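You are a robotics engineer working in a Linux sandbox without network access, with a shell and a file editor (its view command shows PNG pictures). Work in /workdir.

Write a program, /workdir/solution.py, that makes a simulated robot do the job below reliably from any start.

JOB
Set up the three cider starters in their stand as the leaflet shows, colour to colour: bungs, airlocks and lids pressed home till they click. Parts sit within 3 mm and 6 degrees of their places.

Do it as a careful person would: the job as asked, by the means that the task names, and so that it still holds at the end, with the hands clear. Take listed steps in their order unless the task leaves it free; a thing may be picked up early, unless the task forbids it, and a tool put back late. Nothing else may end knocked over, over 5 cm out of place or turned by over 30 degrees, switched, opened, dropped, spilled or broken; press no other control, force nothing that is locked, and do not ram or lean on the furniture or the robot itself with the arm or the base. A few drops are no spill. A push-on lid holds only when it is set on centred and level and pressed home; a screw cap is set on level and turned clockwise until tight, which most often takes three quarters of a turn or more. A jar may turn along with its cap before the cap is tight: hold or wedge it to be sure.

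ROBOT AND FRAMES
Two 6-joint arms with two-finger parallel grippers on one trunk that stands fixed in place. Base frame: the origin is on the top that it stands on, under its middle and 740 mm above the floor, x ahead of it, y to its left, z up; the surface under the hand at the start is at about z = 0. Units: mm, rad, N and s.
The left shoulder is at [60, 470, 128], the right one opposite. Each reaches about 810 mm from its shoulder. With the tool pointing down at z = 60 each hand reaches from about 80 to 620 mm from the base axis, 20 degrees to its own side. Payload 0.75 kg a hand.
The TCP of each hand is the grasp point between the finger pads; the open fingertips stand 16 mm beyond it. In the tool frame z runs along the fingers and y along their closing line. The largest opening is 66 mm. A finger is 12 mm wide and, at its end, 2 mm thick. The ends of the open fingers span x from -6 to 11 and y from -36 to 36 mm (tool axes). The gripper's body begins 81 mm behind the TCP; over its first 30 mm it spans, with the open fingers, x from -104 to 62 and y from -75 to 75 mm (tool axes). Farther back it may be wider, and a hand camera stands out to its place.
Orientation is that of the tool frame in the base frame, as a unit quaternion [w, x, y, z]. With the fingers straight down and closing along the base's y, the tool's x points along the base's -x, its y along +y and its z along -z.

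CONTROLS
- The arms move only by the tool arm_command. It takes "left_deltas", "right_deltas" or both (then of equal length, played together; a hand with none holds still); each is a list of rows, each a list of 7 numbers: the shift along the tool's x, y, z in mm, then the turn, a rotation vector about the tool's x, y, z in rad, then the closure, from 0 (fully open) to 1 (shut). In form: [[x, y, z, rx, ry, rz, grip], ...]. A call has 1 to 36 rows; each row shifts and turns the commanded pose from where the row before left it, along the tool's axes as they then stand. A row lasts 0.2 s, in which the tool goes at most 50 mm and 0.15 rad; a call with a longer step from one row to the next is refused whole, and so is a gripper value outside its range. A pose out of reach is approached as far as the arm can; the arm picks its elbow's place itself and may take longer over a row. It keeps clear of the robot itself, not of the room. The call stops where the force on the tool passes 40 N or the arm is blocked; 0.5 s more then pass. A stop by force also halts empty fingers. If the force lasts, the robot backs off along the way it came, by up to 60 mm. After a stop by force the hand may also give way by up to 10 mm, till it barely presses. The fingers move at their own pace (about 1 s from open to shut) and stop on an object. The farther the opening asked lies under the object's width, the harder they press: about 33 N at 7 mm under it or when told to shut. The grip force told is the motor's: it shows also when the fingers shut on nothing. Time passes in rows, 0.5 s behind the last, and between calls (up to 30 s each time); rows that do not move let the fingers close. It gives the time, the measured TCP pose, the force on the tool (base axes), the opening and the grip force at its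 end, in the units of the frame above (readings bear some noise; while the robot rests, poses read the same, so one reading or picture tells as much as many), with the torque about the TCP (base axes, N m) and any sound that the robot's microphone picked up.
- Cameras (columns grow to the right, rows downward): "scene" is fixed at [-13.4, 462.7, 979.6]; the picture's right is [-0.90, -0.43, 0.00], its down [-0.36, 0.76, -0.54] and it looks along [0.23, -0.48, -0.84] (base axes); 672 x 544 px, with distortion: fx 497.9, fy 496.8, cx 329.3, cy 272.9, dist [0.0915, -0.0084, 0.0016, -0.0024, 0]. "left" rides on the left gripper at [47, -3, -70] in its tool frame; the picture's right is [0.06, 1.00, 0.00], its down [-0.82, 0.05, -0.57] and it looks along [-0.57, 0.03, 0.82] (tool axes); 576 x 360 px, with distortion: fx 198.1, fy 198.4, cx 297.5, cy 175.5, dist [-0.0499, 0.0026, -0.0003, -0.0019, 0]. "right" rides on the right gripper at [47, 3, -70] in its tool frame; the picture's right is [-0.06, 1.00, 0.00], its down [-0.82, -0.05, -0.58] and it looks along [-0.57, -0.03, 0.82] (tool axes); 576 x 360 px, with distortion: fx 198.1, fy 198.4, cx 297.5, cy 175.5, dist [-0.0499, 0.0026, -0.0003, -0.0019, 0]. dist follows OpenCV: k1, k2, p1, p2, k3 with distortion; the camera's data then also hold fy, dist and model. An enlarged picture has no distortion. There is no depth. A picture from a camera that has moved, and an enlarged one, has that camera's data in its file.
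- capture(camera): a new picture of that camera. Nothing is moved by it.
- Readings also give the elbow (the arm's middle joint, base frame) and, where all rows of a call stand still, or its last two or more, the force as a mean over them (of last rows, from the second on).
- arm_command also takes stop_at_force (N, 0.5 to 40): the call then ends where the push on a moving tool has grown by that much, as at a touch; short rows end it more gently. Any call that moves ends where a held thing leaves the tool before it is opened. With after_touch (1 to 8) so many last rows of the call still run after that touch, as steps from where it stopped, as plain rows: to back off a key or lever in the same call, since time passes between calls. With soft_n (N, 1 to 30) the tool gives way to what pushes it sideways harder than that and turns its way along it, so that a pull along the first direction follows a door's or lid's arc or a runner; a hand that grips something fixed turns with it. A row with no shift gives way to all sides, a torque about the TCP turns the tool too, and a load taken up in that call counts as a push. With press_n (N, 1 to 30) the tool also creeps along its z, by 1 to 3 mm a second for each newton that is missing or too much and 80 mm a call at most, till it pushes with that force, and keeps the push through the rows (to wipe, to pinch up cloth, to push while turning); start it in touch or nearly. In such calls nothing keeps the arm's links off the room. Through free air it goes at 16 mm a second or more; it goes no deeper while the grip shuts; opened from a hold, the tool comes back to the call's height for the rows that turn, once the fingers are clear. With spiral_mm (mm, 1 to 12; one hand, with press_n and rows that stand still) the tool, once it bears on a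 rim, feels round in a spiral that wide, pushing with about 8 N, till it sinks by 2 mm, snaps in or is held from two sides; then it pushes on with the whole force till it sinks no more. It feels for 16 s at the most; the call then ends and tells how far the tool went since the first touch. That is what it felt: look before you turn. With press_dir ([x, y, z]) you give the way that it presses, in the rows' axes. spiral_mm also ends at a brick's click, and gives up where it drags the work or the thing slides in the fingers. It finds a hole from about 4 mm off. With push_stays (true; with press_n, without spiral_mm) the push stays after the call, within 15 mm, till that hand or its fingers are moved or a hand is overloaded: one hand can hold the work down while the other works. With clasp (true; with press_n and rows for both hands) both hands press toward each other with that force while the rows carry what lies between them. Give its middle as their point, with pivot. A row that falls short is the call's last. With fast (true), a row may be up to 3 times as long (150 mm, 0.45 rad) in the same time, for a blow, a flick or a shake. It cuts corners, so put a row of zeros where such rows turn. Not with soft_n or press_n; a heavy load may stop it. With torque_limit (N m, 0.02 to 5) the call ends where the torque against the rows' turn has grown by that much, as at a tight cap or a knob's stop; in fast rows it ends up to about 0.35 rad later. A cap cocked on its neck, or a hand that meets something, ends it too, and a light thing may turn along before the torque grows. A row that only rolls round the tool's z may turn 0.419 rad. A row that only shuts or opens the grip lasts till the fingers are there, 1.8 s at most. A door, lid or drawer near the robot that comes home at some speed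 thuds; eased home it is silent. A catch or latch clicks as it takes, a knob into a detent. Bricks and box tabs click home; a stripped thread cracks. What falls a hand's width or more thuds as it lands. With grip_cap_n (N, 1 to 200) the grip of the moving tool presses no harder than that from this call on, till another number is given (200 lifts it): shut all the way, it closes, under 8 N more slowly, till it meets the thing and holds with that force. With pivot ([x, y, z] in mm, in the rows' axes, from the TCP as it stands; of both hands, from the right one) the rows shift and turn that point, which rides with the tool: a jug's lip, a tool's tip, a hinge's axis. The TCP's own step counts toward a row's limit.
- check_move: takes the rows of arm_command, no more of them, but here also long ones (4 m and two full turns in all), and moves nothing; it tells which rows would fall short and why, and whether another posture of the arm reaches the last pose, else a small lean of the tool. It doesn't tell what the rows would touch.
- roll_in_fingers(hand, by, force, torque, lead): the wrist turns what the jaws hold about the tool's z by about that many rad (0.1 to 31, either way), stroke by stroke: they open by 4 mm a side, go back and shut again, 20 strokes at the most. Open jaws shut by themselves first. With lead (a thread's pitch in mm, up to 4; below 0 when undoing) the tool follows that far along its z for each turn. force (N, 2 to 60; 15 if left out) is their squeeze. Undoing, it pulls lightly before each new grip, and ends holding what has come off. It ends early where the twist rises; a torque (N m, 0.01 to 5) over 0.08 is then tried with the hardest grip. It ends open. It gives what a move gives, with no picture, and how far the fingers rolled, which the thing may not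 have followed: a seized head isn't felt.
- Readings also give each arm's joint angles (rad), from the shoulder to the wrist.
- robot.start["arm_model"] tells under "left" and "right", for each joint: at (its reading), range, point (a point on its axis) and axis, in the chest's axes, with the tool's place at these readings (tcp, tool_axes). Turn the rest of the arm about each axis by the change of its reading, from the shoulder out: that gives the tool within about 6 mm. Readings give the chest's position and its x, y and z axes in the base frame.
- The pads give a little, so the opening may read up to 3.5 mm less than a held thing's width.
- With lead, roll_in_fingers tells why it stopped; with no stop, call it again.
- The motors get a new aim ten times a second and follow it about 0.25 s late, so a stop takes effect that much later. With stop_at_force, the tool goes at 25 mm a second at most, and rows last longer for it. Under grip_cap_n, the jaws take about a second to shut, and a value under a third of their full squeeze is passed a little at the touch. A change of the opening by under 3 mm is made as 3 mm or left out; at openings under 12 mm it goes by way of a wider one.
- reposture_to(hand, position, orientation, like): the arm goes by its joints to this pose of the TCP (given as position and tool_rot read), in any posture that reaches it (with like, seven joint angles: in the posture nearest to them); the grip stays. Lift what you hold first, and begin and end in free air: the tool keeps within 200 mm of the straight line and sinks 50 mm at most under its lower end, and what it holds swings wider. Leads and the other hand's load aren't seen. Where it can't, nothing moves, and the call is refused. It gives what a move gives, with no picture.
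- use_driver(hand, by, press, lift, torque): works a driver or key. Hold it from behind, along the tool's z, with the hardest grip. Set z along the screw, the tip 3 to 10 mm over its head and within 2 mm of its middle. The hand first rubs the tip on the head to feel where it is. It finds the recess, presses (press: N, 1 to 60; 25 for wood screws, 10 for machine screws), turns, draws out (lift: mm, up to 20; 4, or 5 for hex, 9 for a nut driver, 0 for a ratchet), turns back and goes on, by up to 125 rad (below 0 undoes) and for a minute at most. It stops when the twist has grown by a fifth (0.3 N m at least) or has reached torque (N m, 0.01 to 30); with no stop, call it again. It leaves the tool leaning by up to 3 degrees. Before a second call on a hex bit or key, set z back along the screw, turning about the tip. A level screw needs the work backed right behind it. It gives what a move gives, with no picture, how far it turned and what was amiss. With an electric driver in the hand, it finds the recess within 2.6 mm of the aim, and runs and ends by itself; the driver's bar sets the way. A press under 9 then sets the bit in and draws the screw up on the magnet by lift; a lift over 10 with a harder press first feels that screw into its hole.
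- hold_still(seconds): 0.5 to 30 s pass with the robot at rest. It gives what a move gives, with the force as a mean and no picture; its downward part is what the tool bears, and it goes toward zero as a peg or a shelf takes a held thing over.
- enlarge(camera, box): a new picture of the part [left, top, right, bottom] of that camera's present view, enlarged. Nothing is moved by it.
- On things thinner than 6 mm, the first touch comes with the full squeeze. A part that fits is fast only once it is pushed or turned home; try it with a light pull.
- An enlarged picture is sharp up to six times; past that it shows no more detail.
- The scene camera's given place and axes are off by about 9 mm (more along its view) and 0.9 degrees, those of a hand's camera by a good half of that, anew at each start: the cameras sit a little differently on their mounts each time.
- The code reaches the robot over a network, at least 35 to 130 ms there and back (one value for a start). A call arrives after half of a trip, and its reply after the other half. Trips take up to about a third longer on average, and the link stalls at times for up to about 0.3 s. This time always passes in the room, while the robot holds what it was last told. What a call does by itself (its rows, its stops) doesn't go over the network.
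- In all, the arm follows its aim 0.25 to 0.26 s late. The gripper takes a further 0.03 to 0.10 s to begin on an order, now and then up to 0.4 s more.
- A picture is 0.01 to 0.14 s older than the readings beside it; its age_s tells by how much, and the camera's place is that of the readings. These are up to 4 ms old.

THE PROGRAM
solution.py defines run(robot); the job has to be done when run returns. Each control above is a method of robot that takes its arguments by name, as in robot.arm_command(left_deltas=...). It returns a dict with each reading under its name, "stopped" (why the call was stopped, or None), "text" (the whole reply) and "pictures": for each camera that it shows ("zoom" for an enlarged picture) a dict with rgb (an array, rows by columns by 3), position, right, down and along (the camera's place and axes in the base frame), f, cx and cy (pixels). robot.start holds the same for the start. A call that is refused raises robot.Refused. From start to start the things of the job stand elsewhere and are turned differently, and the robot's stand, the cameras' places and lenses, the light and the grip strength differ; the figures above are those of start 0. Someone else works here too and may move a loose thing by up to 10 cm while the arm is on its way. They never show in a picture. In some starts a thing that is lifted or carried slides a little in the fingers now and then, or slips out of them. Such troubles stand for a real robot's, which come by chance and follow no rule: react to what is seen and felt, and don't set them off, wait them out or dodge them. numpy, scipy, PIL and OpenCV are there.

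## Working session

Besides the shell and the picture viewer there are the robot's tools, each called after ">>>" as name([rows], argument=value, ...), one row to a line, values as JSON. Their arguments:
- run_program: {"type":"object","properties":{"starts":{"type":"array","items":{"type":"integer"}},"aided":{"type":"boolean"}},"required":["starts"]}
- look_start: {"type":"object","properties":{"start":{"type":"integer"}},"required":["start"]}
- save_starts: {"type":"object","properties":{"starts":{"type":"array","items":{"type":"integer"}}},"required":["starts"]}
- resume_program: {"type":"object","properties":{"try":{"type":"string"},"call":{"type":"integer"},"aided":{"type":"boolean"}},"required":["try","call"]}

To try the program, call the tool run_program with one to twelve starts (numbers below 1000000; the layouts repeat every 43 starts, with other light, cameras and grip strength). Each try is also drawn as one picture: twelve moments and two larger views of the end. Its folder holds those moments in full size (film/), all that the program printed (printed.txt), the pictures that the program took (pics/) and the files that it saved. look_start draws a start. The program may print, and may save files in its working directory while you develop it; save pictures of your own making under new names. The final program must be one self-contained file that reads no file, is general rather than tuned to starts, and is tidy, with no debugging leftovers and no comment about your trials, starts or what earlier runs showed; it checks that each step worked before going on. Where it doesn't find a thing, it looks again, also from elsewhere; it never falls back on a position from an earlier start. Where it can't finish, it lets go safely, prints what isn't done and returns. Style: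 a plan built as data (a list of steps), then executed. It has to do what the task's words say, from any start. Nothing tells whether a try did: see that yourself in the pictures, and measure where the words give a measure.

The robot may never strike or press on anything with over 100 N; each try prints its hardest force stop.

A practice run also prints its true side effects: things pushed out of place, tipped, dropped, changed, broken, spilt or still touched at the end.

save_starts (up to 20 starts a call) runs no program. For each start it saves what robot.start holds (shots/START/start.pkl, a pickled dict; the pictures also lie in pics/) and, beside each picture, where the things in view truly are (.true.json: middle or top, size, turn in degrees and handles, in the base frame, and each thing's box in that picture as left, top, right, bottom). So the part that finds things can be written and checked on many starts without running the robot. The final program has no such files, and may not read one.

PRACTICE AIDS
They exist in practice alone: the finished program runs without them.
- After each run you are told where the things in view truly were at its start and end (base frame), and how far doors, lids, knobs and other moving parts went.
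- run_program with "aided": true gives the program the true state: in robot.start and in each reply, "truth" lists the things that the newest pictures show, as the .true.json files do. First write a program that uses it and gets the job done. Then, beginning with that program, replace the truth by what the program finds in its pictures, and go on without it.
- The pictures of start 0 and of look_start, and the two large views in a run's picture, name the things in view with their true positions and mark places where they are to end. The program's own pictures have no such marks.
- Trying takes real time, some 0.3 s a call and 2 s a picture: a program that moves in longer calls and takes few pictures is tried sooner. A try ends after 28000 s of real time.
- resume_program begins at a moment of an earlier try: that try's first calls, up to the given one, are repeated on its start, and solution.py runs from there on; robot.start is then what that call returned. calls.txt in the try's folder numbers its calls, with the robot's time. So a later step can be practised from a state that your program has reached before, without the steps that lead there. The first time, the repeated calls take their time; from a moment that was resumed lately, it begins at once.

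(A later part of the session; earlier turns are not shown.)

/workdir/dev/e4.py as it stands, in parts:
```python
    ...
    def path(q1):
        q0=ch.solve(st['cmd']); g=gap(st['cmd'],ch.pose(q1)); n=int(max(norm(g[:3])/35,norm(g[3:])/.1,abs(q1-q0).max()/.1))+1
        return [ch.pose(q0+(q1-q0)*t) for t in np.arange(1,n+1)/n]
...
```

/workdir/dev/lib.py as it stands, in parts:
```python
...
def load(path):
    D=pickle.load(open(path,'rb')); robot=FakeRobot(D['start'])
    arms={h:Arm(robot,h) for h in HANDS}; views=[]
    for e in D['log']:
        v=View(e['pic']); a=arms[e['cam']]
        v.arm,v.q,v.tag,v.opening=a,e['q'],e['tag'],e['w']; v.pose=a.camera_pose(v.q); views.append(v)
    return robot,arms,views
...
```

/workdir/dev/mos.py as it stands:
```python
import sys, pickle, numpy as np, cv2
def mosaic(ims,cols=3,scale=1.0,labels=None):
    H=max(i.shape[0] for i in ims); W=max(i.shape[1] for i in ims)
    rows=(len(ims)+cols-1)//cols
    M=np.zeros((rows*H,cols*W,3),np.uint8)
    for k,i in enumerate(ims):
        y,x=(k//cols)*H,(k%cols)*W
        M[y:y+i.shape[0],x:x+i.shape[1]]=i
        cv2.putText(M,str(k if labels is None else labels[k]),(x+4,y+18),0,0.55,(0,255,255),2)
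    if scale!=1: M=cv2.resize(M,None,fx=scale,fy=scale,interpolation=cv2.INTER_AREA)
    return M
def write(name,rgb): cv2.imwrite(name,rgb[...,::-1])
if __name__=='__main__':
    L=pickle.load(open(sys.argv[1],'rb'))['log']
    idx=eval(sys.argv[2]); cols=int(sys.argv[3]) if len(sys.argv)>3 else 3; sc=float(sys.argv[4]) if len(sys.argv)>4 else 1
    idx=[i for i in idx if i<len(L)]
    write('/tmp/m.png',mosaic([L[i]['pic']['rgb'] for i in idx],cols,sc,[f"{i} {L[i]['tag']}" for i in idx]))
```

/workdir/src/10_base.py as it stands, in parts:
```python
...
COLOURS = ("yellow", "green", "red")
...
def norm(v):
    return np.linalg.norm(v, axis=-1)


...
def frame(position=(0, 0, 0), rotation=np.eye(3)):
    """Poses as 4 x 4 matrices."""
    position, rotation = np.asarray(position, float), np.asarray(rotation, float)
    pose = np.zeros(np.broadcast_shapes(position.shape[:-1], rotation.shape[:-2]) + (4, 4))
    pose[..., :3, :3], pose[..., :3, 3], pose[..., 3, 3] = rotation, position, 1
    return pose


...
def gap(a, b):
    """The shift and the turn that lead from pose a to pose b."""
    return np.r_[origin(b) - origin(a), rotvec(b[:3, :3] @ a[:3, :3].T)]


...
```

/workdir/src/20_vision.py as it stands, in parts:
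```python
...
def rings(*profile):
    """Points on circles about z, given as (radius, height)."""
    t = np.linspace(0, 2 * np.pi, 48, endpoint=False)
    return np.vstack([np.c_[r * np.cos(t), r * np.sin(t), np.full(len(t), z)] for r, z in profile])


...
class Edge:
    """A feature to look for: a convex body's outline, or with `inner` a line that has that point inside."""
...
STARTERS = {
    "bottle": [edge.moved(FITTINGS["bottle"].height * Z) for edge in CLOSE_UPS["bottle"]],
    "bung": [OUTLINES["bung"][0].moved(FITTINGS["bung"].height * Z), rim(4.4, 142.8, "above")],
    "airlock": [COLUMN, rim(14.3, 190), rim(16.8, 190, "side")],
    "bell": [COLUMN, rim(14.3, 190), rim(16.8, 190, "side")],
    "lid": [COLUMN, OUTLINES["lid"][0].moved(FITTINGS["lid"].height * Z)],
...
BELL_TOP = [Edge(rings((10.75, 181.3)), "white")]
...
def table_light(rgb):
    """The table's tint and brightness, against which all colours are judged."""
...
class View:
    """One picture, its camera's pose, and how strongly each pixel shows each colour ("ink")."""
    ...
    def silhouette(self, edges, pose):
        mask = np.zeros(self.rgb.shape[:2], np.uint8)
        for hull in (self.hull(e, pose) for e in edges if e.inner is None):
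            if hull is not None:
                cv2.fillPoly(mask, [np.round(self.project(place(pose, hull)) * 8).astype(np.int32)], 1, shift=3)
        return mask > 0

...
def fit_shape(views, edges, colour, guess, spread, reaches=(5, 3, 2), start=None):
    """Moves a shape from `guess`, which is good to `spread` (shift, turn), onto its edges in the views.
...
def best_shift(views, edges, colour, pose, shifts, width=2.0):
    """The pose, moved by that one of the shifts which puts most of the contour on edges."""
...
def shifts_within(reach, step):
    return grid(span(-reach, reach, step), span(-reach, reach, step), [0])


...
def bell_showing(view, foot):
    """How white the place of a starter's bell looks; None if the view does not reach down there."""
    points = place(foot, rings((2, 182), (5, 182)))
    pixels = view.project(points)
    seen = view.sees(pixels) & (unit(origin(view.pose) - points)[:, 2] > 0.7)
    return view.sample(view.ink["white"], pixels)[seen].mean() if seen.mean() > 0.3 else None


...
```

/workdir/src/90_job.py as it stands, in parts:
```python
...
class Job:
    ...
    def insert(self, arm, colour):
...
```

View /tmp/m.png

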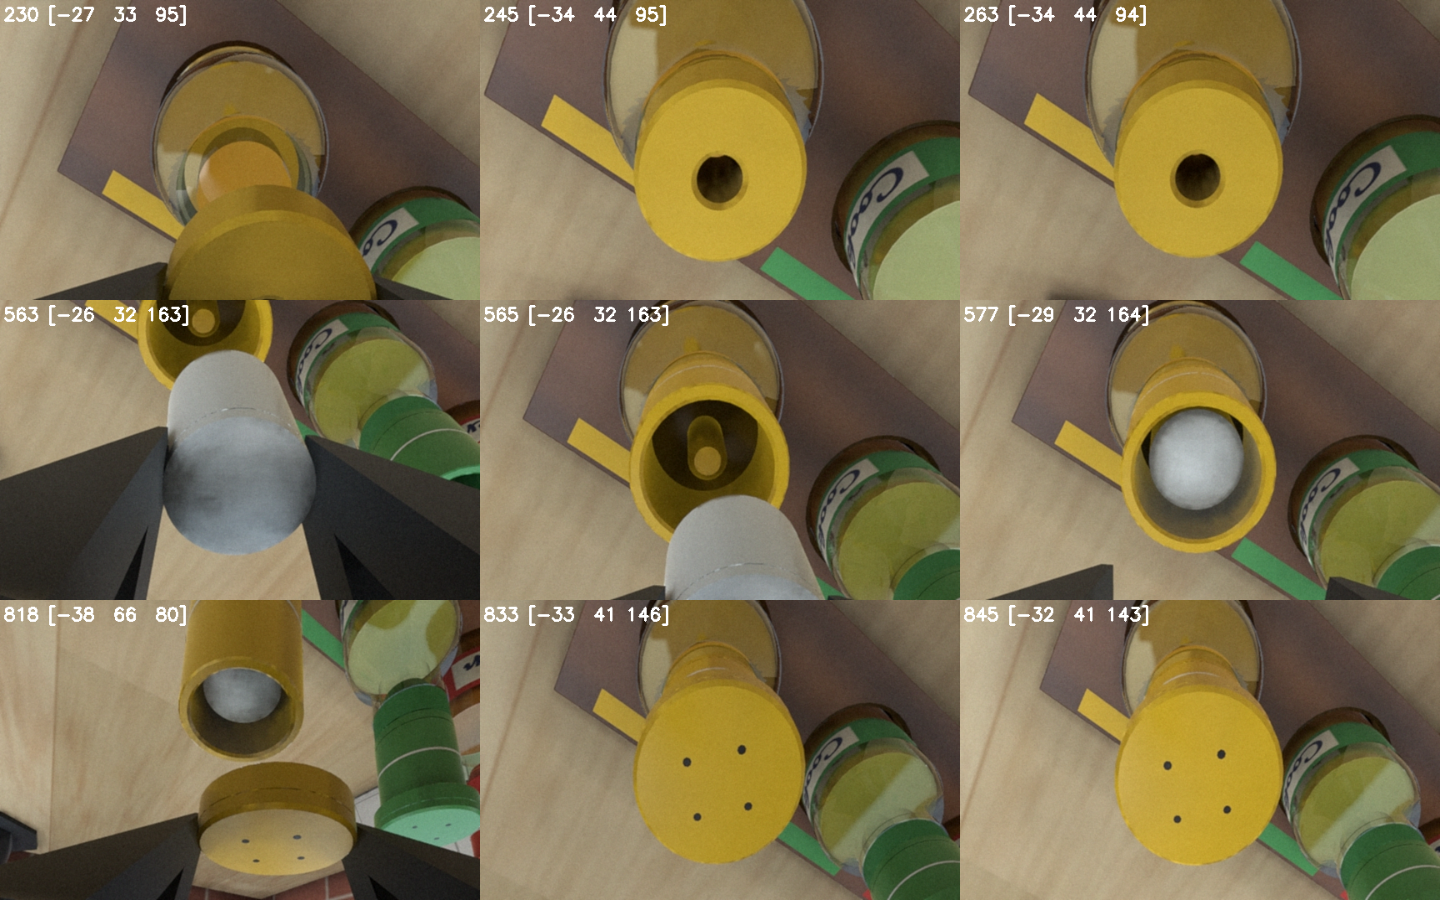

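View /tmp/m2.png

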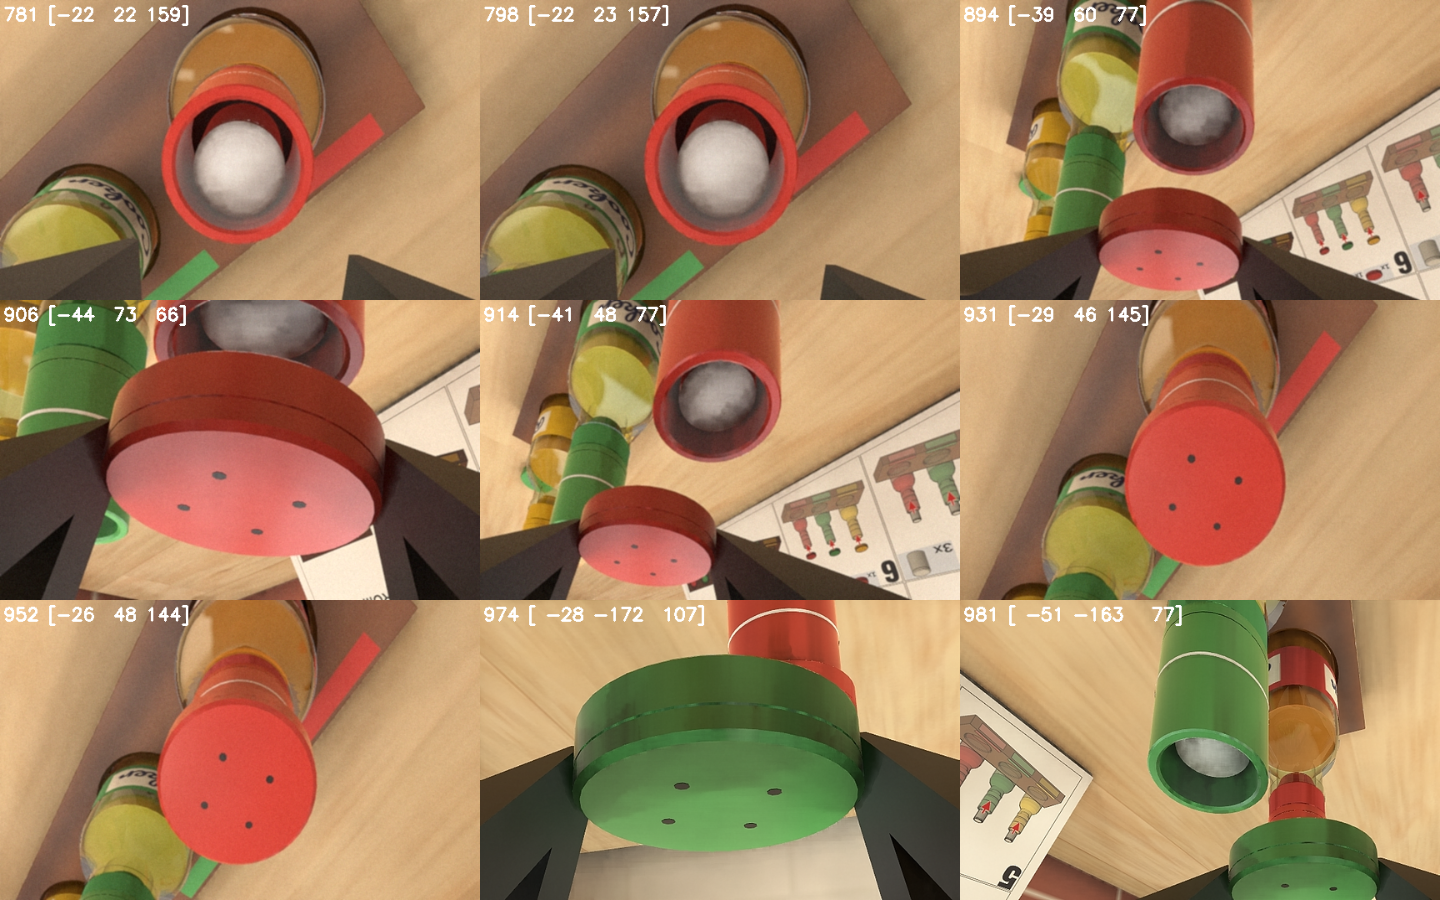

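```bash
cd /workdir && ls /tmp/s*.py; cat /tmp/s5.py; cat dev/lib.py; cat dev/lid.py; cat dev/drag2.py | head -60; nproc
```

```text
/tmp/s1.py
/tmp/s2.py
/tmp/s3.py
/tmp/s4.py
/tmp/s5.py
/tmp/s6.py
/tmp/s7.py
/tmp/s8.py
/tmp/sp.py
import pickle,glob,numpy as np
out=[]
for p in sorted(glob.glob('/workdir/runs/02[156]_*/log.pkl')):
    try: L=pickle.load(open(p,'rb'))['log']
    except Exception: continue
    S={}
    for e in L:
        T=e['reply'].get('truth') or []
        for b in [t for t in T if t['name']=='float bell' and abs(t['centre'][2]-165)<1.5]:
            for a in [t for t in T if t['name'].endswith('airlock') and np.linalg.norm(np.subtract(t['centre'],b['centre']))<12]:
                lid=any(t['name']==a['name']+' lid' and t['centre'][2]==189 for t in T)
                S.setdefault(a['name'],{}).setdefault(lid,[]).append(np.subtract(b['centre'],a['centre'])[:2])
    for k,s in S.items():
        if len(s)==2: out.append(np.r_[s[False][0],s[True][-1]])
out=np.array(out); d=out[:,2:]-out[:,:2]; print(len(out),'changes',np.unique(np.abs(d).max(1),return_counts=True)); print(out[np.abs(d).max(1)>=2])
import sys, pickle, glob, time, numpy as np, cv2
sys.path.insert(0,'/workdir/dev')
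from mos import mosaic, write
for _f in sorted(glob.glob('/workdir/src/*.py')):
    exec(compile(open(_f).read(),_f,'exec'))
_vinit=View.__init__
View.__init__=lambda s,p,light=None: _vinit(s,p,table_light(p['rgb']) if light is None else light)
class FakeRobot:
    def __init__(s,start): s.start=start
def load(path):
    D=pickle.load(open(path,'rb')); robot=FakeRobot(D['start'])
    arms={h:Arm(robot,h) for h in HANDS}; views=[]
    for e in D['log']:
        v=View(e['pic']); a=arms[e['cam']]
        v.arm,v.q,v.tag,v.opening=a,e['q'],e['tag'],e['w']; v.pose=a.camera_pose(v.q); views.append(v)
    return robot,arms,views
def inkpic(v):
    im=np.zeros(v.rgb.shape,np.float32)
    for n,c in dict(table=(70,60,40),wood=(120,60,0),dark=(0,0,90),white=(255,255,255),red=(255,0,0),green=(0,255,0),yellow=(255,255,0)).items():
        w=v.ink[n][...,None]/255.; im=im*(1-w)+w*np.array(c)
    return im.astype(np.uint8)
def truth_list(start):
    out=[]
    for t in start['truth']:
        n=t['name']; w=n.split()
        kind={'bottle stand':'stand','float bell':'bell','airlock holder':'holder','leaflet':'leaflet'}.get(n) or {'bottle':'bottle','bung':'bung','airlock':'airlock','lid':'lid'}[w[-1]]
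        out.append((kind,w[0] if w[0] in COLOURS else ('white' if kind=='bell' else None),t))
    return out
def draw(im,v,edges,colour,pose,c=(255,0,255),S=1):
    for ink,pts,px,nr,keep in v.contour(edges,colour,pose):
        for p in px[keep]: cv2.circle(im,tuple(np.round((p+.5)*S-.5).astype(int)),0 if S==1 else 1,c,-1)
def load_cal(path):
    r,arms,V=load(path+'/log.pkl'); C=pickle.load(open(path+'/cal.pkl','rb'))
    for h,a in arms.items(): a.errors=C['errors'][h]
    for v in V: v.pose=v.arm.camera_pose(v.q)
    return r,arms,V,C['G']
exec(open('/workdir/dev/rec.py').read())
class Replay:
    """plays back a recorded log"""
    class Refused(Exception): pass
        D=loadlog(path); s.start=D['start']; s.log=D['log']; s.i=0; s.D=D
    def __getattr__(s,name):
        def f(**k):
            if name=='arm_command':
                j=s.i
                while j<len(s.log)-1 and s.log[j]['name']==name: j+=1
                while s.log[j]['name']!=name: j-=1
                return s.log[j]['reply']
            while s.log[s.i]['name']!=name: s.i+=1
            s.i+=1; return s.log[s.i-1]['reply']
        return f
def logview(L,i,light=None):
    e=L[i]
    if e['name']=='enlarge' and light is None:
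        k=max(k for k in range(i) if L[k]['name']=='capture'); light=View(list(L[k]['reply']['pictures'].values())[0]).light
    v=View(list(e['reply']['pictures'].values())[0],light); v.pose=e['pose']; return v
def loadlog(path):
    D=pickle.load(open(path+'/log.pkl','rb'))
    for e in D['log']:
        for p in e['reply'].get('pictures',{}).values():
            if 'jpg' in p: p['rgb']=cv2.imdecode(p.pop('jpg'),cv2.IMREAD_COLOR)
    return D
def cached(path):
    C=pickle.load(open(path,'rb')); V=[View(p) for p in C['pics']]
    for v,p in zip(V,C['poses']): v.pose=p
    return V,[(k,c,place(inverse(C['G']),np.array([t['centre']],float))[0],t) for k,c,t in C['T']]
def wrap(a): return (a+np.pi)%(2*np.pi)-np.pi

# ---- experiment: watch the stack while the lid is pressed
def load_job(robot):
    run = next(r for r in __import__('glob').glob('/workdir/runs/029_*') if abs(pickle.load(open(r + '/state.pkl', 'rb'))['arms'][0]['opening'] - robot.start['left_gripper_width']) < 1
               and abs(pickle.load(open(r + '/log.pkl', 'rb'))['log'][pickle.load(open(r + '/state.pkl', 'rb'))['n'] - 1]['reply']['t'] - robot.start['t']) < 3)
    S = pickle.load(open(run + '/state.pkl', 'rb')); now = robot.start
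    robot.start = pickle.load(open(run + '/log.pkl', 'rb'))['start']
    job = Job(robot); w = job.world
    for a, s in zip(w.arms, S['arms']): a.__dict__.update(s); a.take(now)
    for t, s in zip(w.fixtures + w.parts, S['things']): t.__dict__.update(s)
    w.feet, w.walls, DEV.G = S['feet'], S['walls'], S['G']
    return job
DEV.on = False; DEV.cap = None
def watch(arm, label):
    c = DEV.lid.starter
    r = DEV.R.enlarge(camera=arm.name, box=[190, 20, 390, 145]) if label in DEV.pics else {}; T = truth_list(r)
    get = lambda k: [t for kk, cc, t in T if kk == k and cc in (c, 'white') and norm(np.array(t['centre'][:2]) - DEV.spot[:2]) < 25]
    out = unit((origin(arm.pose) - arm.chain.shoulder) * [1, 1, 0]); M = np.array([out, np.cross(Z, out), Z])
    rec = {k: np.array(get(k)[0]['centre']) - DEV.spot for k in ('lid', 'bell') if get(k)}; rec['hand'] = M @ gap(DEV.hand, arm.pose)[:3]; rec['M'] = M
    DEV.recs[label] = rec
    note('W', label, 'hand', rec['hand'].round(1), *['%s %s' % (k, rec[k].astype(int)) for k in ('lid', 'bell') if k in rec], 'SNAP' * arm.clicked)
DEV.pics = ('before', 'pushed', 'back', 'risen')
_press, _ph = Arm.press, Arm.push_home
def press(arm, pose):
    DEV.hand = pose; DEV.on = True; DEV.recs = R = {}; watch(arm, 'before'); n = len(DEV.R.log)
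    _press(arm, pose); watch(arm, 'risen'); DEV.on = False
    M = R['touch']['M']; d = lambda a, b, k: (M @ (R[b][k] - R[a][k]))[:2].round(0) if k in R[a] and k in R[b] else None
    h = lambda b: (R[b]['hand'] - R['touch']['hand'])[:2].round(1)
    print('k %.2f' % Arm.PUSH_SLANT, arm.name[0], arm.grip.lean, 'snap' * arm.clicked, 'push', DEV.last, 'drift', h('pushed'), 'lid', d('before', 'pushed', 'lid'), '| back', h('back'), 'lid', d('before', 'back', 'lid'), '| BELL', d('before', 'risen', 'bell'))
def push_home(arm, pose, hardest):
    if DEV.on: watch(arm, 'touch')
    _ph(arm, pose, DEV.cap or hardest)
    if DEV.on: watch(arm, 'pushed')
Arm.press, Arm.push_home = press, push_home
wrap_(Arm, 'sink', None, lambda s, r, p, st, push=0.: setattr(DEV, 'last', push))
wrap_(Arm, 'lift_off', lambda s: DEV.on and watch(s, 'back'))
def _run(robot):
    job = load_job(robot); world = job.world; DEV.limit = 8
    bell = next(t for t in world.parts if t.kind == 'bell' and t.starter); c = bell.starter; bell.home = True
    for a in world.arms: a.look()
    DEV.lid = lid = job.part_for('lid', c); DEV.spot = np.round(origin(DEV.G @ frame(world.feet[c])) * [1, 1, 0])
    job.work(lid, lambda: lid.home, c, True); DEV.cap = 21
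    for k in (0.1, 0.22, 0.35) * 3:
        Arm.PUSH_SLANT = k
        way = plan_press(world, lid); arm = job.approach(way); arm.clicked = False
        arm.press(lid.pose @ way.hand)
    job.withdraw()

def load_job(robot):
    run = next(r for r in __import__('glob').glob('/workdir/runs/029_*') if abs(pickle.load(open(r + '/state.pkl', 'rb'))['arms'][0]['opening'] - robot.start['left_gripper_width']) < 1
               and abs(pickle.load(open(r + '/log.pkl', 'rb'))['log'][pickle.load(open(r + '/state.pkl', 'rb'))['n'] - 1]['reply']['t'] - robot.start['t']) < 3)
    S = pickle.load(open(run + '/state.pkl', 'rb')); now = robot.start
    robot.start = pickle.load(open(run + '/log.pkl', 'rb'))['start']
    job = Job(robot); w = job.world
    for a, s in zip(w.arms, S['arms']): a.__dict__.update(s); a.take(now)
    for t, s in zip(w.fixtures + w.parts, S['things']): t.__dict__.update(s)
    w.feet, w.walls, DEV.G = S['feet'], S['walls'], S['G']
    return job
def stroke(job, arm, thing, way, at, shift, push):
    hand = nudge(thing.pose @ way.hand, -12 * Z + at)
    arm.descend(hand, (30, 14, 4))
    left = arm.lower(hand, -4, push); p0 = arm.pose
    arm.go([nudge(arm.pose, shift)], 0.3, push); p1 = arm.pose
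    arm.relax()
    arm.go([nudge(arm.pose, 4 * Z)], 0.05); p3 = arm.pose
    arm.go([nudge(arm.pose, 10 * Z)], 0.3)
    arm.glide(nudge(thing.pose @ way.hand, HOVER * Z)); arm.wait()
    return left, gap(hand, p0)[:3] + at, gap(p0, p1)[:3], gap(p0, p3)[:3]
def _run(robot):
    job = load_job(robot); world = job.world; rng = np.random.default_rng(2)
    thing = next(t for t in world.parts if t.kind == 'bell' and t.starter)
    way = cheapest(starter_ways(world, thing, thing.pose, STROKES), 'no way'); arm = way.arm; arm.grip = way.grip
    arm.set_opening(0); job.travel(arm, way.above); arm.look(); thing.home = False
    job.see_starter(arm, thing.starter); print('lean', way.grip.lean, arm.name)
    for k in range(16):
        before = DEV.off; back = (4, 6)[k % 2]; push = (1, 2.5)[k // 2 % 2]
        u = -unit(before) if norm(before) > 1 else heading(rng.uniform(0, 6.28)); M = np.array([u, np.cross(Z, u)])
        left, at, m1, m3 = stroke(job, arm, thing, way, before - back * u, 3.5 * u, push)
        job.see_starter(arm, thing.starter)
        print('d %.1f' % norm(before), 'dir %4.0f' % np.degrees(np.arctan2(*(arm.pose[:3, :2].T @ u)[::-1])), 'back', back, 'push', push, 'got', (M @ (DEV.off - before)).round(1), 'left %.1f' % left, 'at', (M @ (at - before)).round(1), 'moved', (M @ m1).round(1), (M @ m3).round(1))
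2
```

```bash
cd /workdir && sed -n 1,330p src/20_vision.py
```

```text
# ------------------------------------------------------------------ shapes

def rings(*profile):
    """Points on circles about z, given as (radius, height)."""
    t = np.linspace(0, 2 * np.pi, 48, endpoint=False)
    return np.vstack([np.c_[r * np.cos(t), r * np.sin(t), np.full(len(t), z)] for r, z in profile])


@dataclass
class Edge:
    """A feature to look for: a convex body's outline, or with `inner` a line that has that point inside."""
    points: np.ndarray
    ink: str = "own"
    inner: np.ndarray = None
    seen_from: str = None      # "side", "above" or "below", if the body hides the line from elsewhere

    def moved(self, shift=0, scale=1):
        inner = None if self.inner is None else self.inner * scale + shift
        return replace(self, points=self.points * scale + shift, inner=inner)


def rim(radius, z, seen_from=None):
    points = rings((radius, z))
    return Edge(np.r_[points, points[:1]], "any", np.array([0, 0, z]), seen_from)


def finger_edges(opening):
    line = np.array([[14.9, 17.6, -20], [7.7, 1.5, 16], [7.7, 0, 16], [-2.3, 0, 16], [-15.2, 3.6, -20]])
    line = line + Y * opening / 2
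    return [Edge(line * [1, s, 1], "dark", (line[0] + line[4]) * [0.5, 0.5 * s, 0.5]) for s in (1, -1)]


SOCKETS = {"yellow": -95.0, "green": 0.0, "red": 95.0}
OUTLINES = {
    "stand": [Edge(grid([-150, 150], [-48, 48], [-16, 16]), "wood")]
    + [Edge(grid([x - 35, x + 35], [-46, -35], [16.2]), colour) for colour, x in SOCKETS.items()],
    "bottle": [Edge(rings((26, -57), (26, 16.5)), "any"), Edge(rings((28.2, -25), (28.2, 5)), "any"),
               rim(28.2, -25, "side"), rim(28.2, 4.5, "side"), rim(26, 16.5, "side")],
    "bung": [Edge(rings((16.5, -1.2), (16.5, 11.8), (15.3, 13))), Edge(rings((10.3, -13.2), (11.7, -10), (11.7, -1.2))),
             rim(4.4, 11.8, "above")],
    "airlock": [Edge(rings((16.8, -13.1), (16.8, 33))), Edge(rings((2.9, -33), (4, -30), (4, -13.1)))],
    "bell": [Edge(rings((10.9, -16.9), (10.9, 16), (9.8, 16.9))), rim(8.6, -16.9, "below")],
    "lid": [Edge(rings((20.5, -5.5), (20.5, 4.5), (19.5, 5.5))), rim(17.5, -5.5, "below")],
}
CLOSE_UPS = dict(OUTLINES, **{
    "stand": OUTLINES["stand"] + [rim(31, 16).moved([x, 4, 0]) for x in SOCKETS.values()],
    "bottle": [Edge(rings((28, -25), (28, 19)), "any"), rim(12, 60), rim(17, 61)] + OUTLINES["bottle"][2:],
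})
LYING_BOTTLE = [Edge(rings((28, -61), (28, 19)), "any"), Edge(rings((15.5, 43), (17, 53), (17, 61)), "any"),
                *OUTLINES["bottle"][2:]]
# What shows of a starter, by its topmost part, over its foot on the table.
COLUMN = Edge(rings((16.5, 130), (16.8, 144), (16.8, 190)))
STARTERS = {
    "bottle": [edge.moved(FITTINGS["bottle"].height * Z) for edge in CLOSE_UPS["bottle"]],
    "bung": [OUTLINES["bung"][0].moved(FITTINGS["bung"].height * Z), rim(4.4, 142.8, "above")],
    "airlock": [COLUMN, rim(14.3, 190), rim(16.8, 190, "side")],
    "bell": [COLUMN, rim(14.3, 190), rim(16.8, 190, "side")],
    "lid": [COLUMN, OUTLINES["lid"][0].moved(FITTINGS["lid"].height * Z)],
}
BELL_TOP = [Edge(rings((10.75, 181.3)), "white")]
# How things can rest on the table, as (degrees of tilt, height of the middle); the usual way comes first.
RESTS = {
    "stand": [(0, 16)], "holder": [(0, 13)], "leaflet": [(0, 0)],
    "bottle": [(0, 61), (90, 28)],
    "bung": [(0, 13), (90, 16.5), (180, 13), (63, 15.2)],
    "airlock": [(90, 17), (180, 33)],
    "bell": [(0, 17), (90, 11), (180, 17)],
    "lid": [(0, 5.5), (90, 20.5), (180, 5.5)],
}
# The cells of the table, and what the fixtures look like from above: their height, probes (ink, weight,
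# points), the yaws to try and the score that they have to reach.
TABLE = (span(-160, 840), span(-900, 900))
PATTERNS = {
    "stand": (32, [*((colour, 0.25, grid(span(x - 30, x + 30), [-42, -39])) for colour, x in SOCKETS.items()),
                   ("wood", 0.25, grid(span(-140, 140, 8), [-28, 40])),
                   ("wood", -0.25, grid(span(-140, 140, 8), [-66, 66]))], span(0, 357, 3), 0.55),
    "holder": (26, [("level", 1, grid(span(-80, 80), [-17, -13, 13, 17])),
                    ("level", -0.8, grid(span(-80, 80), [-27, 27])),
                    ("level", 0.6, grid([-80, -72, -28, 28, 72, 80], span(-12, 12))),
                    ("level", -0.2, grid([-90, 90], span(-16, 16))),
                    ("level", -0.6, grid([-55, 0, 55], [0]))], span(0, 175, 5), 0.5),
    "leaflet": (0, [("white", 1, grid([6, 14], span(-200, 200, 8))),
                    ("white", -1, grid([-6, -14], span(-200, 200, 8))),
                    ("table", 0.5, grid([-14, 14], [-230, -220, 220, 230])),
                    ("table", 0.5, grid([-14], span(-200, 200, 8)))], span(-40, 40, 2), 0.9),
}
LEAFLET_LEAN = 0.33


def close_up(kind, pose):
    return LYING_BOTTLE if kind == "bottle" and tilt(pose) > 0.8 else CLOSE_UPS[kind]


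# ------------------------------------------------------------------ vision

def shades(rgb):
    """Each pixel's tint (red and blue against green) and brightness."""
    red, green, blue = np.moveaxis(cv2.GaussianBlur(np.float32(rgb), (0, 0), 0.8) + 4, 2, 0)
    return np.log(red / green), np.log(blue / green), green


def table_light(rgb):
    """The table's tint and brightness, against which all colours are judged."""
    a, b, level = shades(rgb)
    table = (a > 0) & (a < 0.3) & (b < -0.15) & (b > -0.5) & (level > 0.55 * np.percentile(level, 85))
    table |= table.sum() < 500
    table &= b < np.percentile(b[table], 25) + 0.06    # grey and white things are bluer
    return np.array([np.median(c[table]) for c in (a, b, level)], np.float32)


class View:
    """One picture, its camera's pose, and how strongly each pixel shows each colour ("ink")."""

    def __init__(self, picture, light):
        self.rgb = np.asarray(picture["rgb"])
        self.size = np.array(self.rgb.shape[1::-1])
        axes = np.c_[picture["right"], picture["down"], picture["along"]]
        self.pose = frame(picture["position"], Rotation.from_matrix(axes).as_matrix())
        self.focal = np.array([picture["f"], picture.get("fy", picture["f"])])
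        self.middle = np.array([picture["cx"], picture["cy"]])
        self.distortion = picture.get("dist", [0] * 5)
        self.enlarged = not any(self.distortion)
        self.lenient = False   # whether any contrast may stand in for a faint colour
        self.light = light
        self.ink = self.inks()

    def inks(self):
        a, b, level = shades(self.rgb)
        a, b, level = a - self.light[0], b - self.light[1], level / self.light[2]
        ink = {
            "red": ramp(a, 0.2, 0.5) * ramp(b, -0.2, 0) * ramp(level * np.exp(a), 0.22, 0.4),
            "green": ramp(-a, 0.2, 0.4) * ramp(-b, -0.2, -0.05),
            "yellow": ramp(-b, 0.12, 0.36) * ramp(-abs(a - 0.06), -0.3, -0.15),
            "white": ramp(b, 0.05, 0.17) * ramp(level, 0.4, 0.6) * ramp(-abs(a + 0.1), -0.25, -0.15),
            "wood": ramp(-level, -0.75, -0.55) * ramp(a, -0.05, 0.05),
            "table": ramp(-abs(a), -0.14, -0.08) * ramp(-abs(b), -0.16, -0.09) * ramp(level, 0.4, 0.55),
        }
        ink["level"] = ramp(level / cv2.GaussianBlur(level, (0, 0), 12), 0.6, 1.4)
        ink["juice"] = np.maximum.reduce([ramp(-b, 0.1, 0.3), ink["red"], ink["green"]])
        ink["dark"] = ramp(-level, -0.65, -0.42) * (1 - ink["juice"]) * ramp(-a, -0.2, -0.08)
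        dark = cv2.morphologyEx(np.uint8(ink["dark"] > 0.6), cv2.MORPH_OPEN, np.ones((5, 5)))
        _, labels = cv2.connectedComponents(dark)
        fingers = np.isin(labels, np.r_[labels[-1], labels[:, 0], labels[:, -1]]) & (labels > 0)
        ink["blocked"] = cv2.dilate(np.uint8(fingers), np.ones((7, 7)))
        return {name: (value * 255.0).astype(np.uint8) for name, value in ink.items()}

    def distort(self, flat):
        k1, k2, p1, p2, _ = self.distortion
        x, y = flat[..., 0], flat[..., 1]
        r = np.minimum(x * x + y * y, 6)
        skewed = np.stack([2 * p1 * x * y + p2 * (r + 2 * x * x), p1 * (r + 2 * y * y) + 2 * p2 * x * y], -1)
        return flat * (1 + k1 * r + k2 * r * r)[..., None] + skewed

    def local(self, points):
        return (points - origin(self.pose)) @ self.pose[:3, :3]

    def project(self, points):
        local = self.local(points)
        flat = np.clip(local[..., :2] / np.maximum(local[..., 2:], 1e-3), -4, 4)
        return self.distort(flat) * self.focal + self.middle

    def ground(self, pixel, z):
        """Where the ray through a pixel meets the height z; None if it does not go down."""
        flat = seen = (np.asarray(pixel) - self.middle) / self.focal
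        for _ in range(8):
            flat = flat + seen - self.distort(flat)
        ray = unit(self.pose[:3, :3] @ np.r_[flat, 1])
        return origin(self.pose) + ray * (z - self.pose[2, 3]) / ray[2] if ray[2] < -0.2 else None

    def sample(self, image, pixels):
        flat = pixels.reshape(-1, 2).astype(np.float32)
        padded = np.resize(flat, (len(flat) // 1024 + 1, 1024, 2))
        values = cv2.remap(image, padded, None, cv2.INTER_LINEAR, borderMode=cv2.BORDER_REPLICATE)
        return values.reshape(-1, *image.shape[2:])[:len(flat)].reshape(pixels.shape[:-1] + image.shape[2:]) / 255.0

    def inside(self, pixels):
        return ((pixels > 3) & (pixels < self.size - 4)).all(-1)

    def sees(self, pixels):
        return self.inside(pixels) & (self.sample(self.ink["blocked"], pixels) < 0.5)

    def hull(self, edge, pose):
        """The corners of a convex body's outline; None if it reaches behind the camera."""
        local = self.local(place(pose, edge.points))
        if local[:, 2].min() < 8:
            return None
        flat = (local[:, :2] / local[:, 2:] * 500).astype(np.float32)
        return edge.points[cv2.convexHull(flat, returnPoints=False)[:, 0]]

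    def contour(self, edges, colour, pose):
        """Points along a shape's edges: (ink, points in the shape's frame, pixels, outward normals)."""
        found = []
        hulls = [None if e.inner is not None else self.hull(e, pose) for e in edges]
        for edge, hull in zip(edges, hulls):
            if edge.inner is None and hull is None:
                continue
            line = edge.points if hull is None else np.r_[hull, hull[:1]]
            local = self.local(place(pose, line))
            depth = np.maximum(local[:, 2:], 8)
            run = np.r_[0, np.cumsum(norm(np.diff(local[:, :2] / depth, axis=0)))] * self.focal[0]
            count = int(np.clip(run[-1] / 2.5, 12, 140))
            at = (np.arange(count) + 0.5) * run[-1] / count
            k = np.clip(np.searchsorted(run, at) - 1, 0, len(line) - 2)
            share = ((at - run[k]) / np.maximum(run[k + 1] - run[k], 1e-9))[:, None]
            share = share * depth[k] / (share * depth[k] + (1 - share) * depth[k + 1])
            points = line[k] + share * (line[k + 1] - line[k])
            pixels = self.project(place(pose, points))
            along = unit(self.project(place(pose, points + 0.05 * unit(line[k + 1] - line[k]))) - pixels)
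            normals = along[:, ::-1] * [1, -1]
            keep = self.inside(pixels)
            if hull is None:
                outward = self.project(place(pose, points + 0.01 * (points - edge.inner))) - pixels
                normals = normals * np.sign((normals * outward).sum(1))[:, None]
                if edge.seen_from:
                    sight = unit(place(inverse(pose), origin(self.pose)[None]) - points)
                    keep &= {"side": (unit(points - edge.inner) * sight).sum(1) > 0.02,
                             "above": sight[:, 2] > 0.45, "below": sight[:, 2] < -0.45}[edge.seen_from]
            for other, body in zip(edges, hulls):
                if hull is not None and body is not None and other is not edge and other.ink == edge.ink:
                    polygon = self.project(place(pose, body)).astype(np.float32)
                    keep &= [cv2.pointPolygonTest(polygon, tuple(p), True) < -1.0 for p in pixels]
            found.append((colour if edge.ink == "own" else edge.ink, points, pixels, normals, keep))
        return found

    def step(self, ink, pixels, normals, width=2.0):
        """How much the ink falls off across the given contour points."""
        def fall(image):
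            return self.sample(image, pixels - normals * width) - self.sample(image, pixels + normals * width)

        if ink == "any":
            return np.minimum(norm(fall(self.rgb)) * 1000 / self.light[2], 1)
        if self.lenient and ink in COLOURS + ("white",):
            return np.maximum(fall(self.ink[ink]), self.step("any", pixels, normals, width) / 2)
        return fall(self.ink[ink])

    def nearest_edges(self, ink, pixels, normals, reach):
        """The offsets along the normals to the edges in the picture, and which of them are clear."""
        offsets = np.arange(-reach, reach + 0.1, 0.5)
        across = normals[:, None]
        line = pixels[:, None] + across * offsets[:, None]
        strength = sum(self.step(ink, line, across, width) for width in (1.0, 2.0)) / 2
        best = np.argmax(strength * (1 - 0.4 * (offsets / reach) ** 2), 1)
        offset = offsets[best]
        for _ in range(2):
            line = pixels[:, None] + across * (offset[:, None] + span(-3, 3, 0.5))[..., None]
            colours = self.sample(self.rgb, line)
            outer = colours[:, -3:].mean(1, keepdims=True)
            contrast = colours[:, :3].mean(1, keepdims=True) - outer
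            share = np.clip(((colours - outer) * contrast).sum(2) / ((contrast ** 2).sum(2) + 1e-9), 0, 1)
            offset = offset + np.clip((share.sum(1) - 6.5) / 2, -1, 1)
        return offset, (strength.max(1) > 0.25) & (norm(contrast[:, 0]) * 255 > 0.07 * self.light[2])

    def trace(self, edges, colour, pose, reach):
        """Matches a shape's contour: (points, pixels found, normals, points in sight, points in all)."""
        parts, in_sight, total = [np.zeros((0, 7))], 0, 0
        for ink, points, pixels, normals, keep in self.contour(edges, colour, pose):
            total += (keep | ~self.inside(pixels)).sum()
            if ink != "dark":
                keep = keep & self.sees(pixels)
            if keep.any():
                points, pixels, normals = points[keep], pixels[keep], normals[keep]
                offset, clear = self.nearest_edges(ink, pixels, normals, reach)
                parts.append(np.c_[points, pixels + normals * offset[:, None], normals][clear])
                in_sight += keep.sum()
        return (*np.split(np.vstack(parts), [3, 5], axis=1), in_sight, total)

    def silhouette(self, edges, pose):
        mask = np.zeros(self.rgb.shape[:2], np.uint8)
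        for hull in (self.hull(e, pose) for e in edges if e.inner is None):
            if hull is not None:
                cv2.fillPoly(mask, [np.round(self.project(place(pose, hull)) * 8).astype(np.int32)], 1, shift=3)
        return mask > 0

    def block(self, edges, pose):
        """Marks what a shape hides as out of sight."""
        self.ink["blocked"] |= 255 * cv2.dilate(np.uint8(self.silhouette(edges, pose)), np.ones((9, 9)))


@dataclass
class Fit:
    """A fitted pose; `support` is the share of the contour in sight that lies on edges in the picture."""
    pose: np.ndarray
    support: float = 0.0
    in_sight: float = 0.0
    merit: float = 0.0         # contour points on edges, less those that are not
    information: np.ndarray = None
    pull: np.ndarray = None


def fit_shape(views, edges, colour, guess, spread, reaches=(5, 3, 2), start=None):
    """Moves a shape from `guess`, which is good to `spread` (shift, turn), onto its edges in the views.

    In pictures that are not enlarged, blur may swell the shape by a fraction of a pixel."""
    prior = np.diag(1 / np.r_[spread, 1e-3 if any(view.enlarged for view in views) else 0.3] ** 2)
    pose, swell = guess if start is None else start, 0.0
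    for reach in reaches:
        traces = [view.trace(edges, colour, pose, reach) for view in views]
        if sum(len(t[0]) for t in traces) < 8:
            return Fit(guess, in_sight=sum(t[3] for t in traces) / max(sum(t[4] for t in traces), 1))
        for _ in range(2):
            steps = np.r_[np.zeros((1, 6)), np.diag([0.01] * 3 + [1e-4] * 3)]
            poses = nudge(pose, steps[:, :3], steps[:, 3:])
            misses = np.hstack([((view.project(place(poses, points)) - pixels) * normals).sum(-1)
                                for view, (points, pixels, normals, _, _) in zip(views, traces)])
            slope = np.c_[(misses[1:] - misses[0]).T / steps[1:].sum(1), np.ones(misses.shape[1])]
            miss = misses[0] + swell
            weight = 1 / (1 + (miss / (0.3 * reach)) ** 2) / 0.5 ** 2
            information, pull = slope.T @ (slope * weight[:, None]), slope.T @ (weight * miss)
            change = -np.linalg.solve(information + prior, pull + prior @ np.r_[gap(guess, pose), swell])
            pose, swell = nudge(pose, change[:3], change[3:6]), swell + change[6]
    pull = pull + information @ change
    pull[6] += prior[6, 6] * swell
    coupling = information[:6, 6] / (information[6, 6] + prior[6, 6])
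    tolerance = np.clip(0.4 * norm(slope[:, :3]), 1.2, 3)
    in_sight, matched = sum(t[3] for t in traces), (abs(miss + slope @ change) < tolerance).sum()
    return Fit(pose, matched / in_sight, in_sight / sum(t[4] for t in traces), 2 * matched - in_sight,
               information[:6, :6] - np.outer(coupling, information[6, :6]), pull[:6] - coupling * pull[6])


def best_shift(views, edges, colour, pose, shifts, width=2.0):
    """The pose, moved by that one of the shifts which puts most of the contour on edges."""
    score = np.zeros(len(shifts))
    for view in views:
        for ink, points, _, normals, keep in view.contour(edges, colour, pose):
            keep[1::2] = False
            if keep.any():
                pixels = view.project(place(pose, points[keep]) + shifts[:, None])
                score += (view.step(ink, pixels, normals[keep], width) * view.inside(pixels)).sum(1)
    return nudge(pose, shifts[np.argmax(score)])
```

```bash
cd /workdir && cat > dev/belltrack.py <<'E'
"""bell offsets in the close-ups of unaided runs (camera poses as read; starter's foot fitted freely)"""
import sys; sys.path.insert(0,'/workdir/dev')
from lib import *
import json
def load_pic(f):
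    d=json.load(open(f)); d['rgb']=cv2.imread(f[:-5]+'.png')[...,::-1].copy(); return d
def track(run,feet):
    fs=sorted(glob.glob('/workdir/runs/'+run+'/pics/*.json'),key=lambda f:int(f.split('/')[-1].split('_')[0]))
    out={c:[] for c in feet}; light=None; wide=None
    for f in fs[len(fs)//2:]:
        n=int(f.split('/')[-1].split('_')[0])
        if not f.endswith('zoom.json'): wide=f; continue
        d=json.load(open(f)); p=np.array(d['position'])
        if p[2]<240 or wide is None: continue
        for c,xy in feet.items():
            spot=np.r_[xy,175]; l=np.array([d['right'],d['down'],d['along']])@(spot-p)
            if l[2]<0 or norm(l)>230: continue
            u=l[:2]/l[2]*d['f']+[d['cx'],d['cy']]
            if abs(u[0]-288)>150 or abs(u[1]-180)>150: continue
            v=View(load_pic(f),table_light(load_pic(wide)['rgb'])); E=STARTERS['bell']; foot=frame(np.r_[xy,0])
            st=best_shift([v],E,c,foot,shifts_within(32,1),3)
            fit=fit_shape([v],E,c,st,[3,3,12,.06,.06,.002],(8,5,3,2),st)
            if fit.support<0.55: continue
            w=bell_showing(v,fit.pose)
            v.ink['blocked'][~v.silhouette([Edge(rings((13.7,190)))],fit.pose)]=255
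            st=best_shift([v],BELL_TOP,None,fit.pose,shifts_within(3.5,0.5))
            g=fit_shape([v],BELL_TOP,None,fit.pose,[3,3,.01,1e-4,1e-4,1e-4],(5,3,2),st)
            if g.support>0.6 and g.in_sight>0.2 and (w is None or w>0.4):
                steep=np.degrees(np.arctan2(norm((p-spot)[:2]),p[2]-190))
                out[c].append((n,gap(fit.pose,g.pose)[:2],g.in_sight,steep))
    return out
if __name__=='__main__':
    R={'046_start409':[(256,170),(351,169),(447,170)],'046_start423':[(285,0),(289,96),(292,190)],'046_start411':[(304,241),(318,147),(332,51)],
       '046_start415':[(150,77),(247,68),(341,61)],'046_start414':[(340,114),(328,20),(316,-74)],'046_start422':[(274,119),(181,132),(86,144)],
       '046_start408':[(364,125),(269,115),(175,105)],'046_start412':[(375,126),(374,32),(374,-64)],'046_start417':[(190,132),(285,140),(377,150)],
       '046_start418':[(379,181),(379,85),(379,-9)],'046_start419':[(458,290),(447,195),(437,102)],'046_start421':[(386,272),(380,176),(376,80)]}
    for run,F in R.items():
        for c,o in track(run,dict(zip(COLOURS,F))).items():
            print(run[-3:],c[0],' | '.join('%d (%.1f %.1f) %.1f s%.1f a%d'%(n,*d,norm(d),s,a) for n,d,s,a in o),flush=True)
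E
time python3 dev/belltrack.py
```

```text
409 y 577 (-0.9 1.5) 1.8 s0.8 a15 | 818 (-0.5 0.5) 0.7 s0.5 a47
409 g 612 (-1.5 -1.1) 1.8 s1.0 a16
409 r 648 (2.9 -0.5) 3.0 s0.7 a37 | 668 (1.5 0.4) 1.6 s0.8 a19
423 y 660 (-1.3 -3.6) 3.8 s0.5 a31
423 g 820 (-1.4 -0.8) 1.6 s0.5 a50 | 981 (-0.5 -2.1) 2.2 s0.4 a51
423 r 777 (2.2 -0.7) 2.3 s1.0 a21 | 798 (1.8 -0.8) 1.9 s1.0 a12
411 y 610 (-1.9 1.5) 2.4 s0.6 a25
411 g 
411 r 725 (-0.4 -0.2) 0.5 s0.6 a36
415 y 
415 g 
415 r 674 (-0.1 0.9) 0.9 s0.6 a29
414 y 827 (0.6 1.8) 1.9 s0.8 a16 | 982 (0.7 1.4) 1.6 s0.8 a25
414 g 866 (-0.8 -2.2) 2.4 s0.6 a30 | 872 (-2.1 -0.5) 2.2 s0.8 a19 | 888 (-1.3 -0.9) 1.6 s0.9 a17
414 r 924 (-0.5 -0.3) 0.6 s0.8 a23 | 1125 (-0.7 -0.8) 1.0 s0.7 a24
422 y 627 (2.0 0.7) 2.2 s1.0 a17 | 632 (1.8 0.5) 1.9 s1.0 a13 | 647 (1.7 -0.4) 1.7 s1.0 a14 | 787 (2.0 1.0) 2.2 s0.5 a46
422 g 685 (1.8 -0.0) 1.8 s0.9 a24
422 r 755 (0.6 0.1) 0.6 s1.0 a16 | 933 (0.3 0.1) 0.3 s0.5 a41
408 y 572 (2.9 1.0) 3.1 s0.8 a23 | 576 (2.7 1.1) 2.9 s0.7 a16 | 590 (0.9 1.2) 1.5 s0.8 a16 | 727 (1.1 1.0) 1.4 s0.8 a24 | 747 (1.0 1.1) 1.5 s0.8 a24
408 g 628 (0.4 -1.4) 1.4 s1.0 a23 | 818 (0.5 -1.0) 1.1 s0.5 a49
408 r 669 (1.4 -1.1) 1.8 s1.0 a29 | 883 (1.7 -0.9) 1.9 s0.6 a34
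412 y 668 (1.8 1.5) 2.3 s0.3 a65 | 681 (1.1 0.2) 1.2 s0.4 a57
412 g 681 (1.7 1.2) 2.1 s0.6 a38 | 808 (1.3 -0.3) 1.3 s0.9 a33
412 r 717 (0.9 0.7) 1.1 s1.0 a23 | 871 (0.5 1.1) 1.2 s1.0 a26
417 y 572 (-1.9 -1.6) 2.5 s0.8 a24 | 576 (-2.3 -1.4) 2.7 s1.0 a16 | 591 (-0.8 -0.5) 0.9 s1.0 a15
417 g 629 (-0.5 0.7) 0.9 s0.6 a31 | 827 (-0.5 0.7) 0.8 s1.0 a8 | 844 (-0.6 0.9) 1.1 s0.7 a26
417 r 697 (-1.0 0.9) 1.3 s0.7 a24
418 y 764 (2.0 -0.0) 2.0 s1.0 a16
418 g 
418 r 720 (0.5 -0.2) 0.6 s0.7 a29 | 956 (0.2 0.1) 0.3 s0.7 a33
419 y 639 (0.8 2.1) 2.2 s1.0 a16 | 643 (0.8 2.1) 2.2 s1.0 a15 | 661 (0.6 1.8) 1.8 s1.0 a16
419 g 696 (2.3 2.2) 3.2 s0.7 a23 | 700 (2.5 2.2) 3.3 s0.6 a16 | 717 (1.6 0.8) 1.8 s0.8 a16 | 899 (1.4 0.7) 1.5 s1.0 a24
419 r 754 (-0.6 1.7) 1.8 s0.6 a30 | 758 (-1.2 2.2) 2.5 s0.6 a25 | 773 (-0.5 1.4) 1.5 s0.7 a24 | 963 (-0.2 1.1) 1.1 s0.6 a34
421 y 622 (2.2 0.1) 2.2 s0.8 a36 | 626 (2.5 -0.1) 2.5 s1.0 a12 | 641 (1.6 0.3) 1.6 s1.0 a14 | 809 (1.6 0.4) 1.7 s1.0 a24
421 g 677 (-0.6 0.9) 1.1 s1.0 a16 | 963 (-0.5 0.8) 1.0 s0.8 a24 | 979 (-0.8 1.0) 1.3 s0.6 a32
421 r 750 (-1.1 -0.1) 1.1 s0.8 a22
real	2m20.380s
user	1m15.775s
sys	0m6.766s
```

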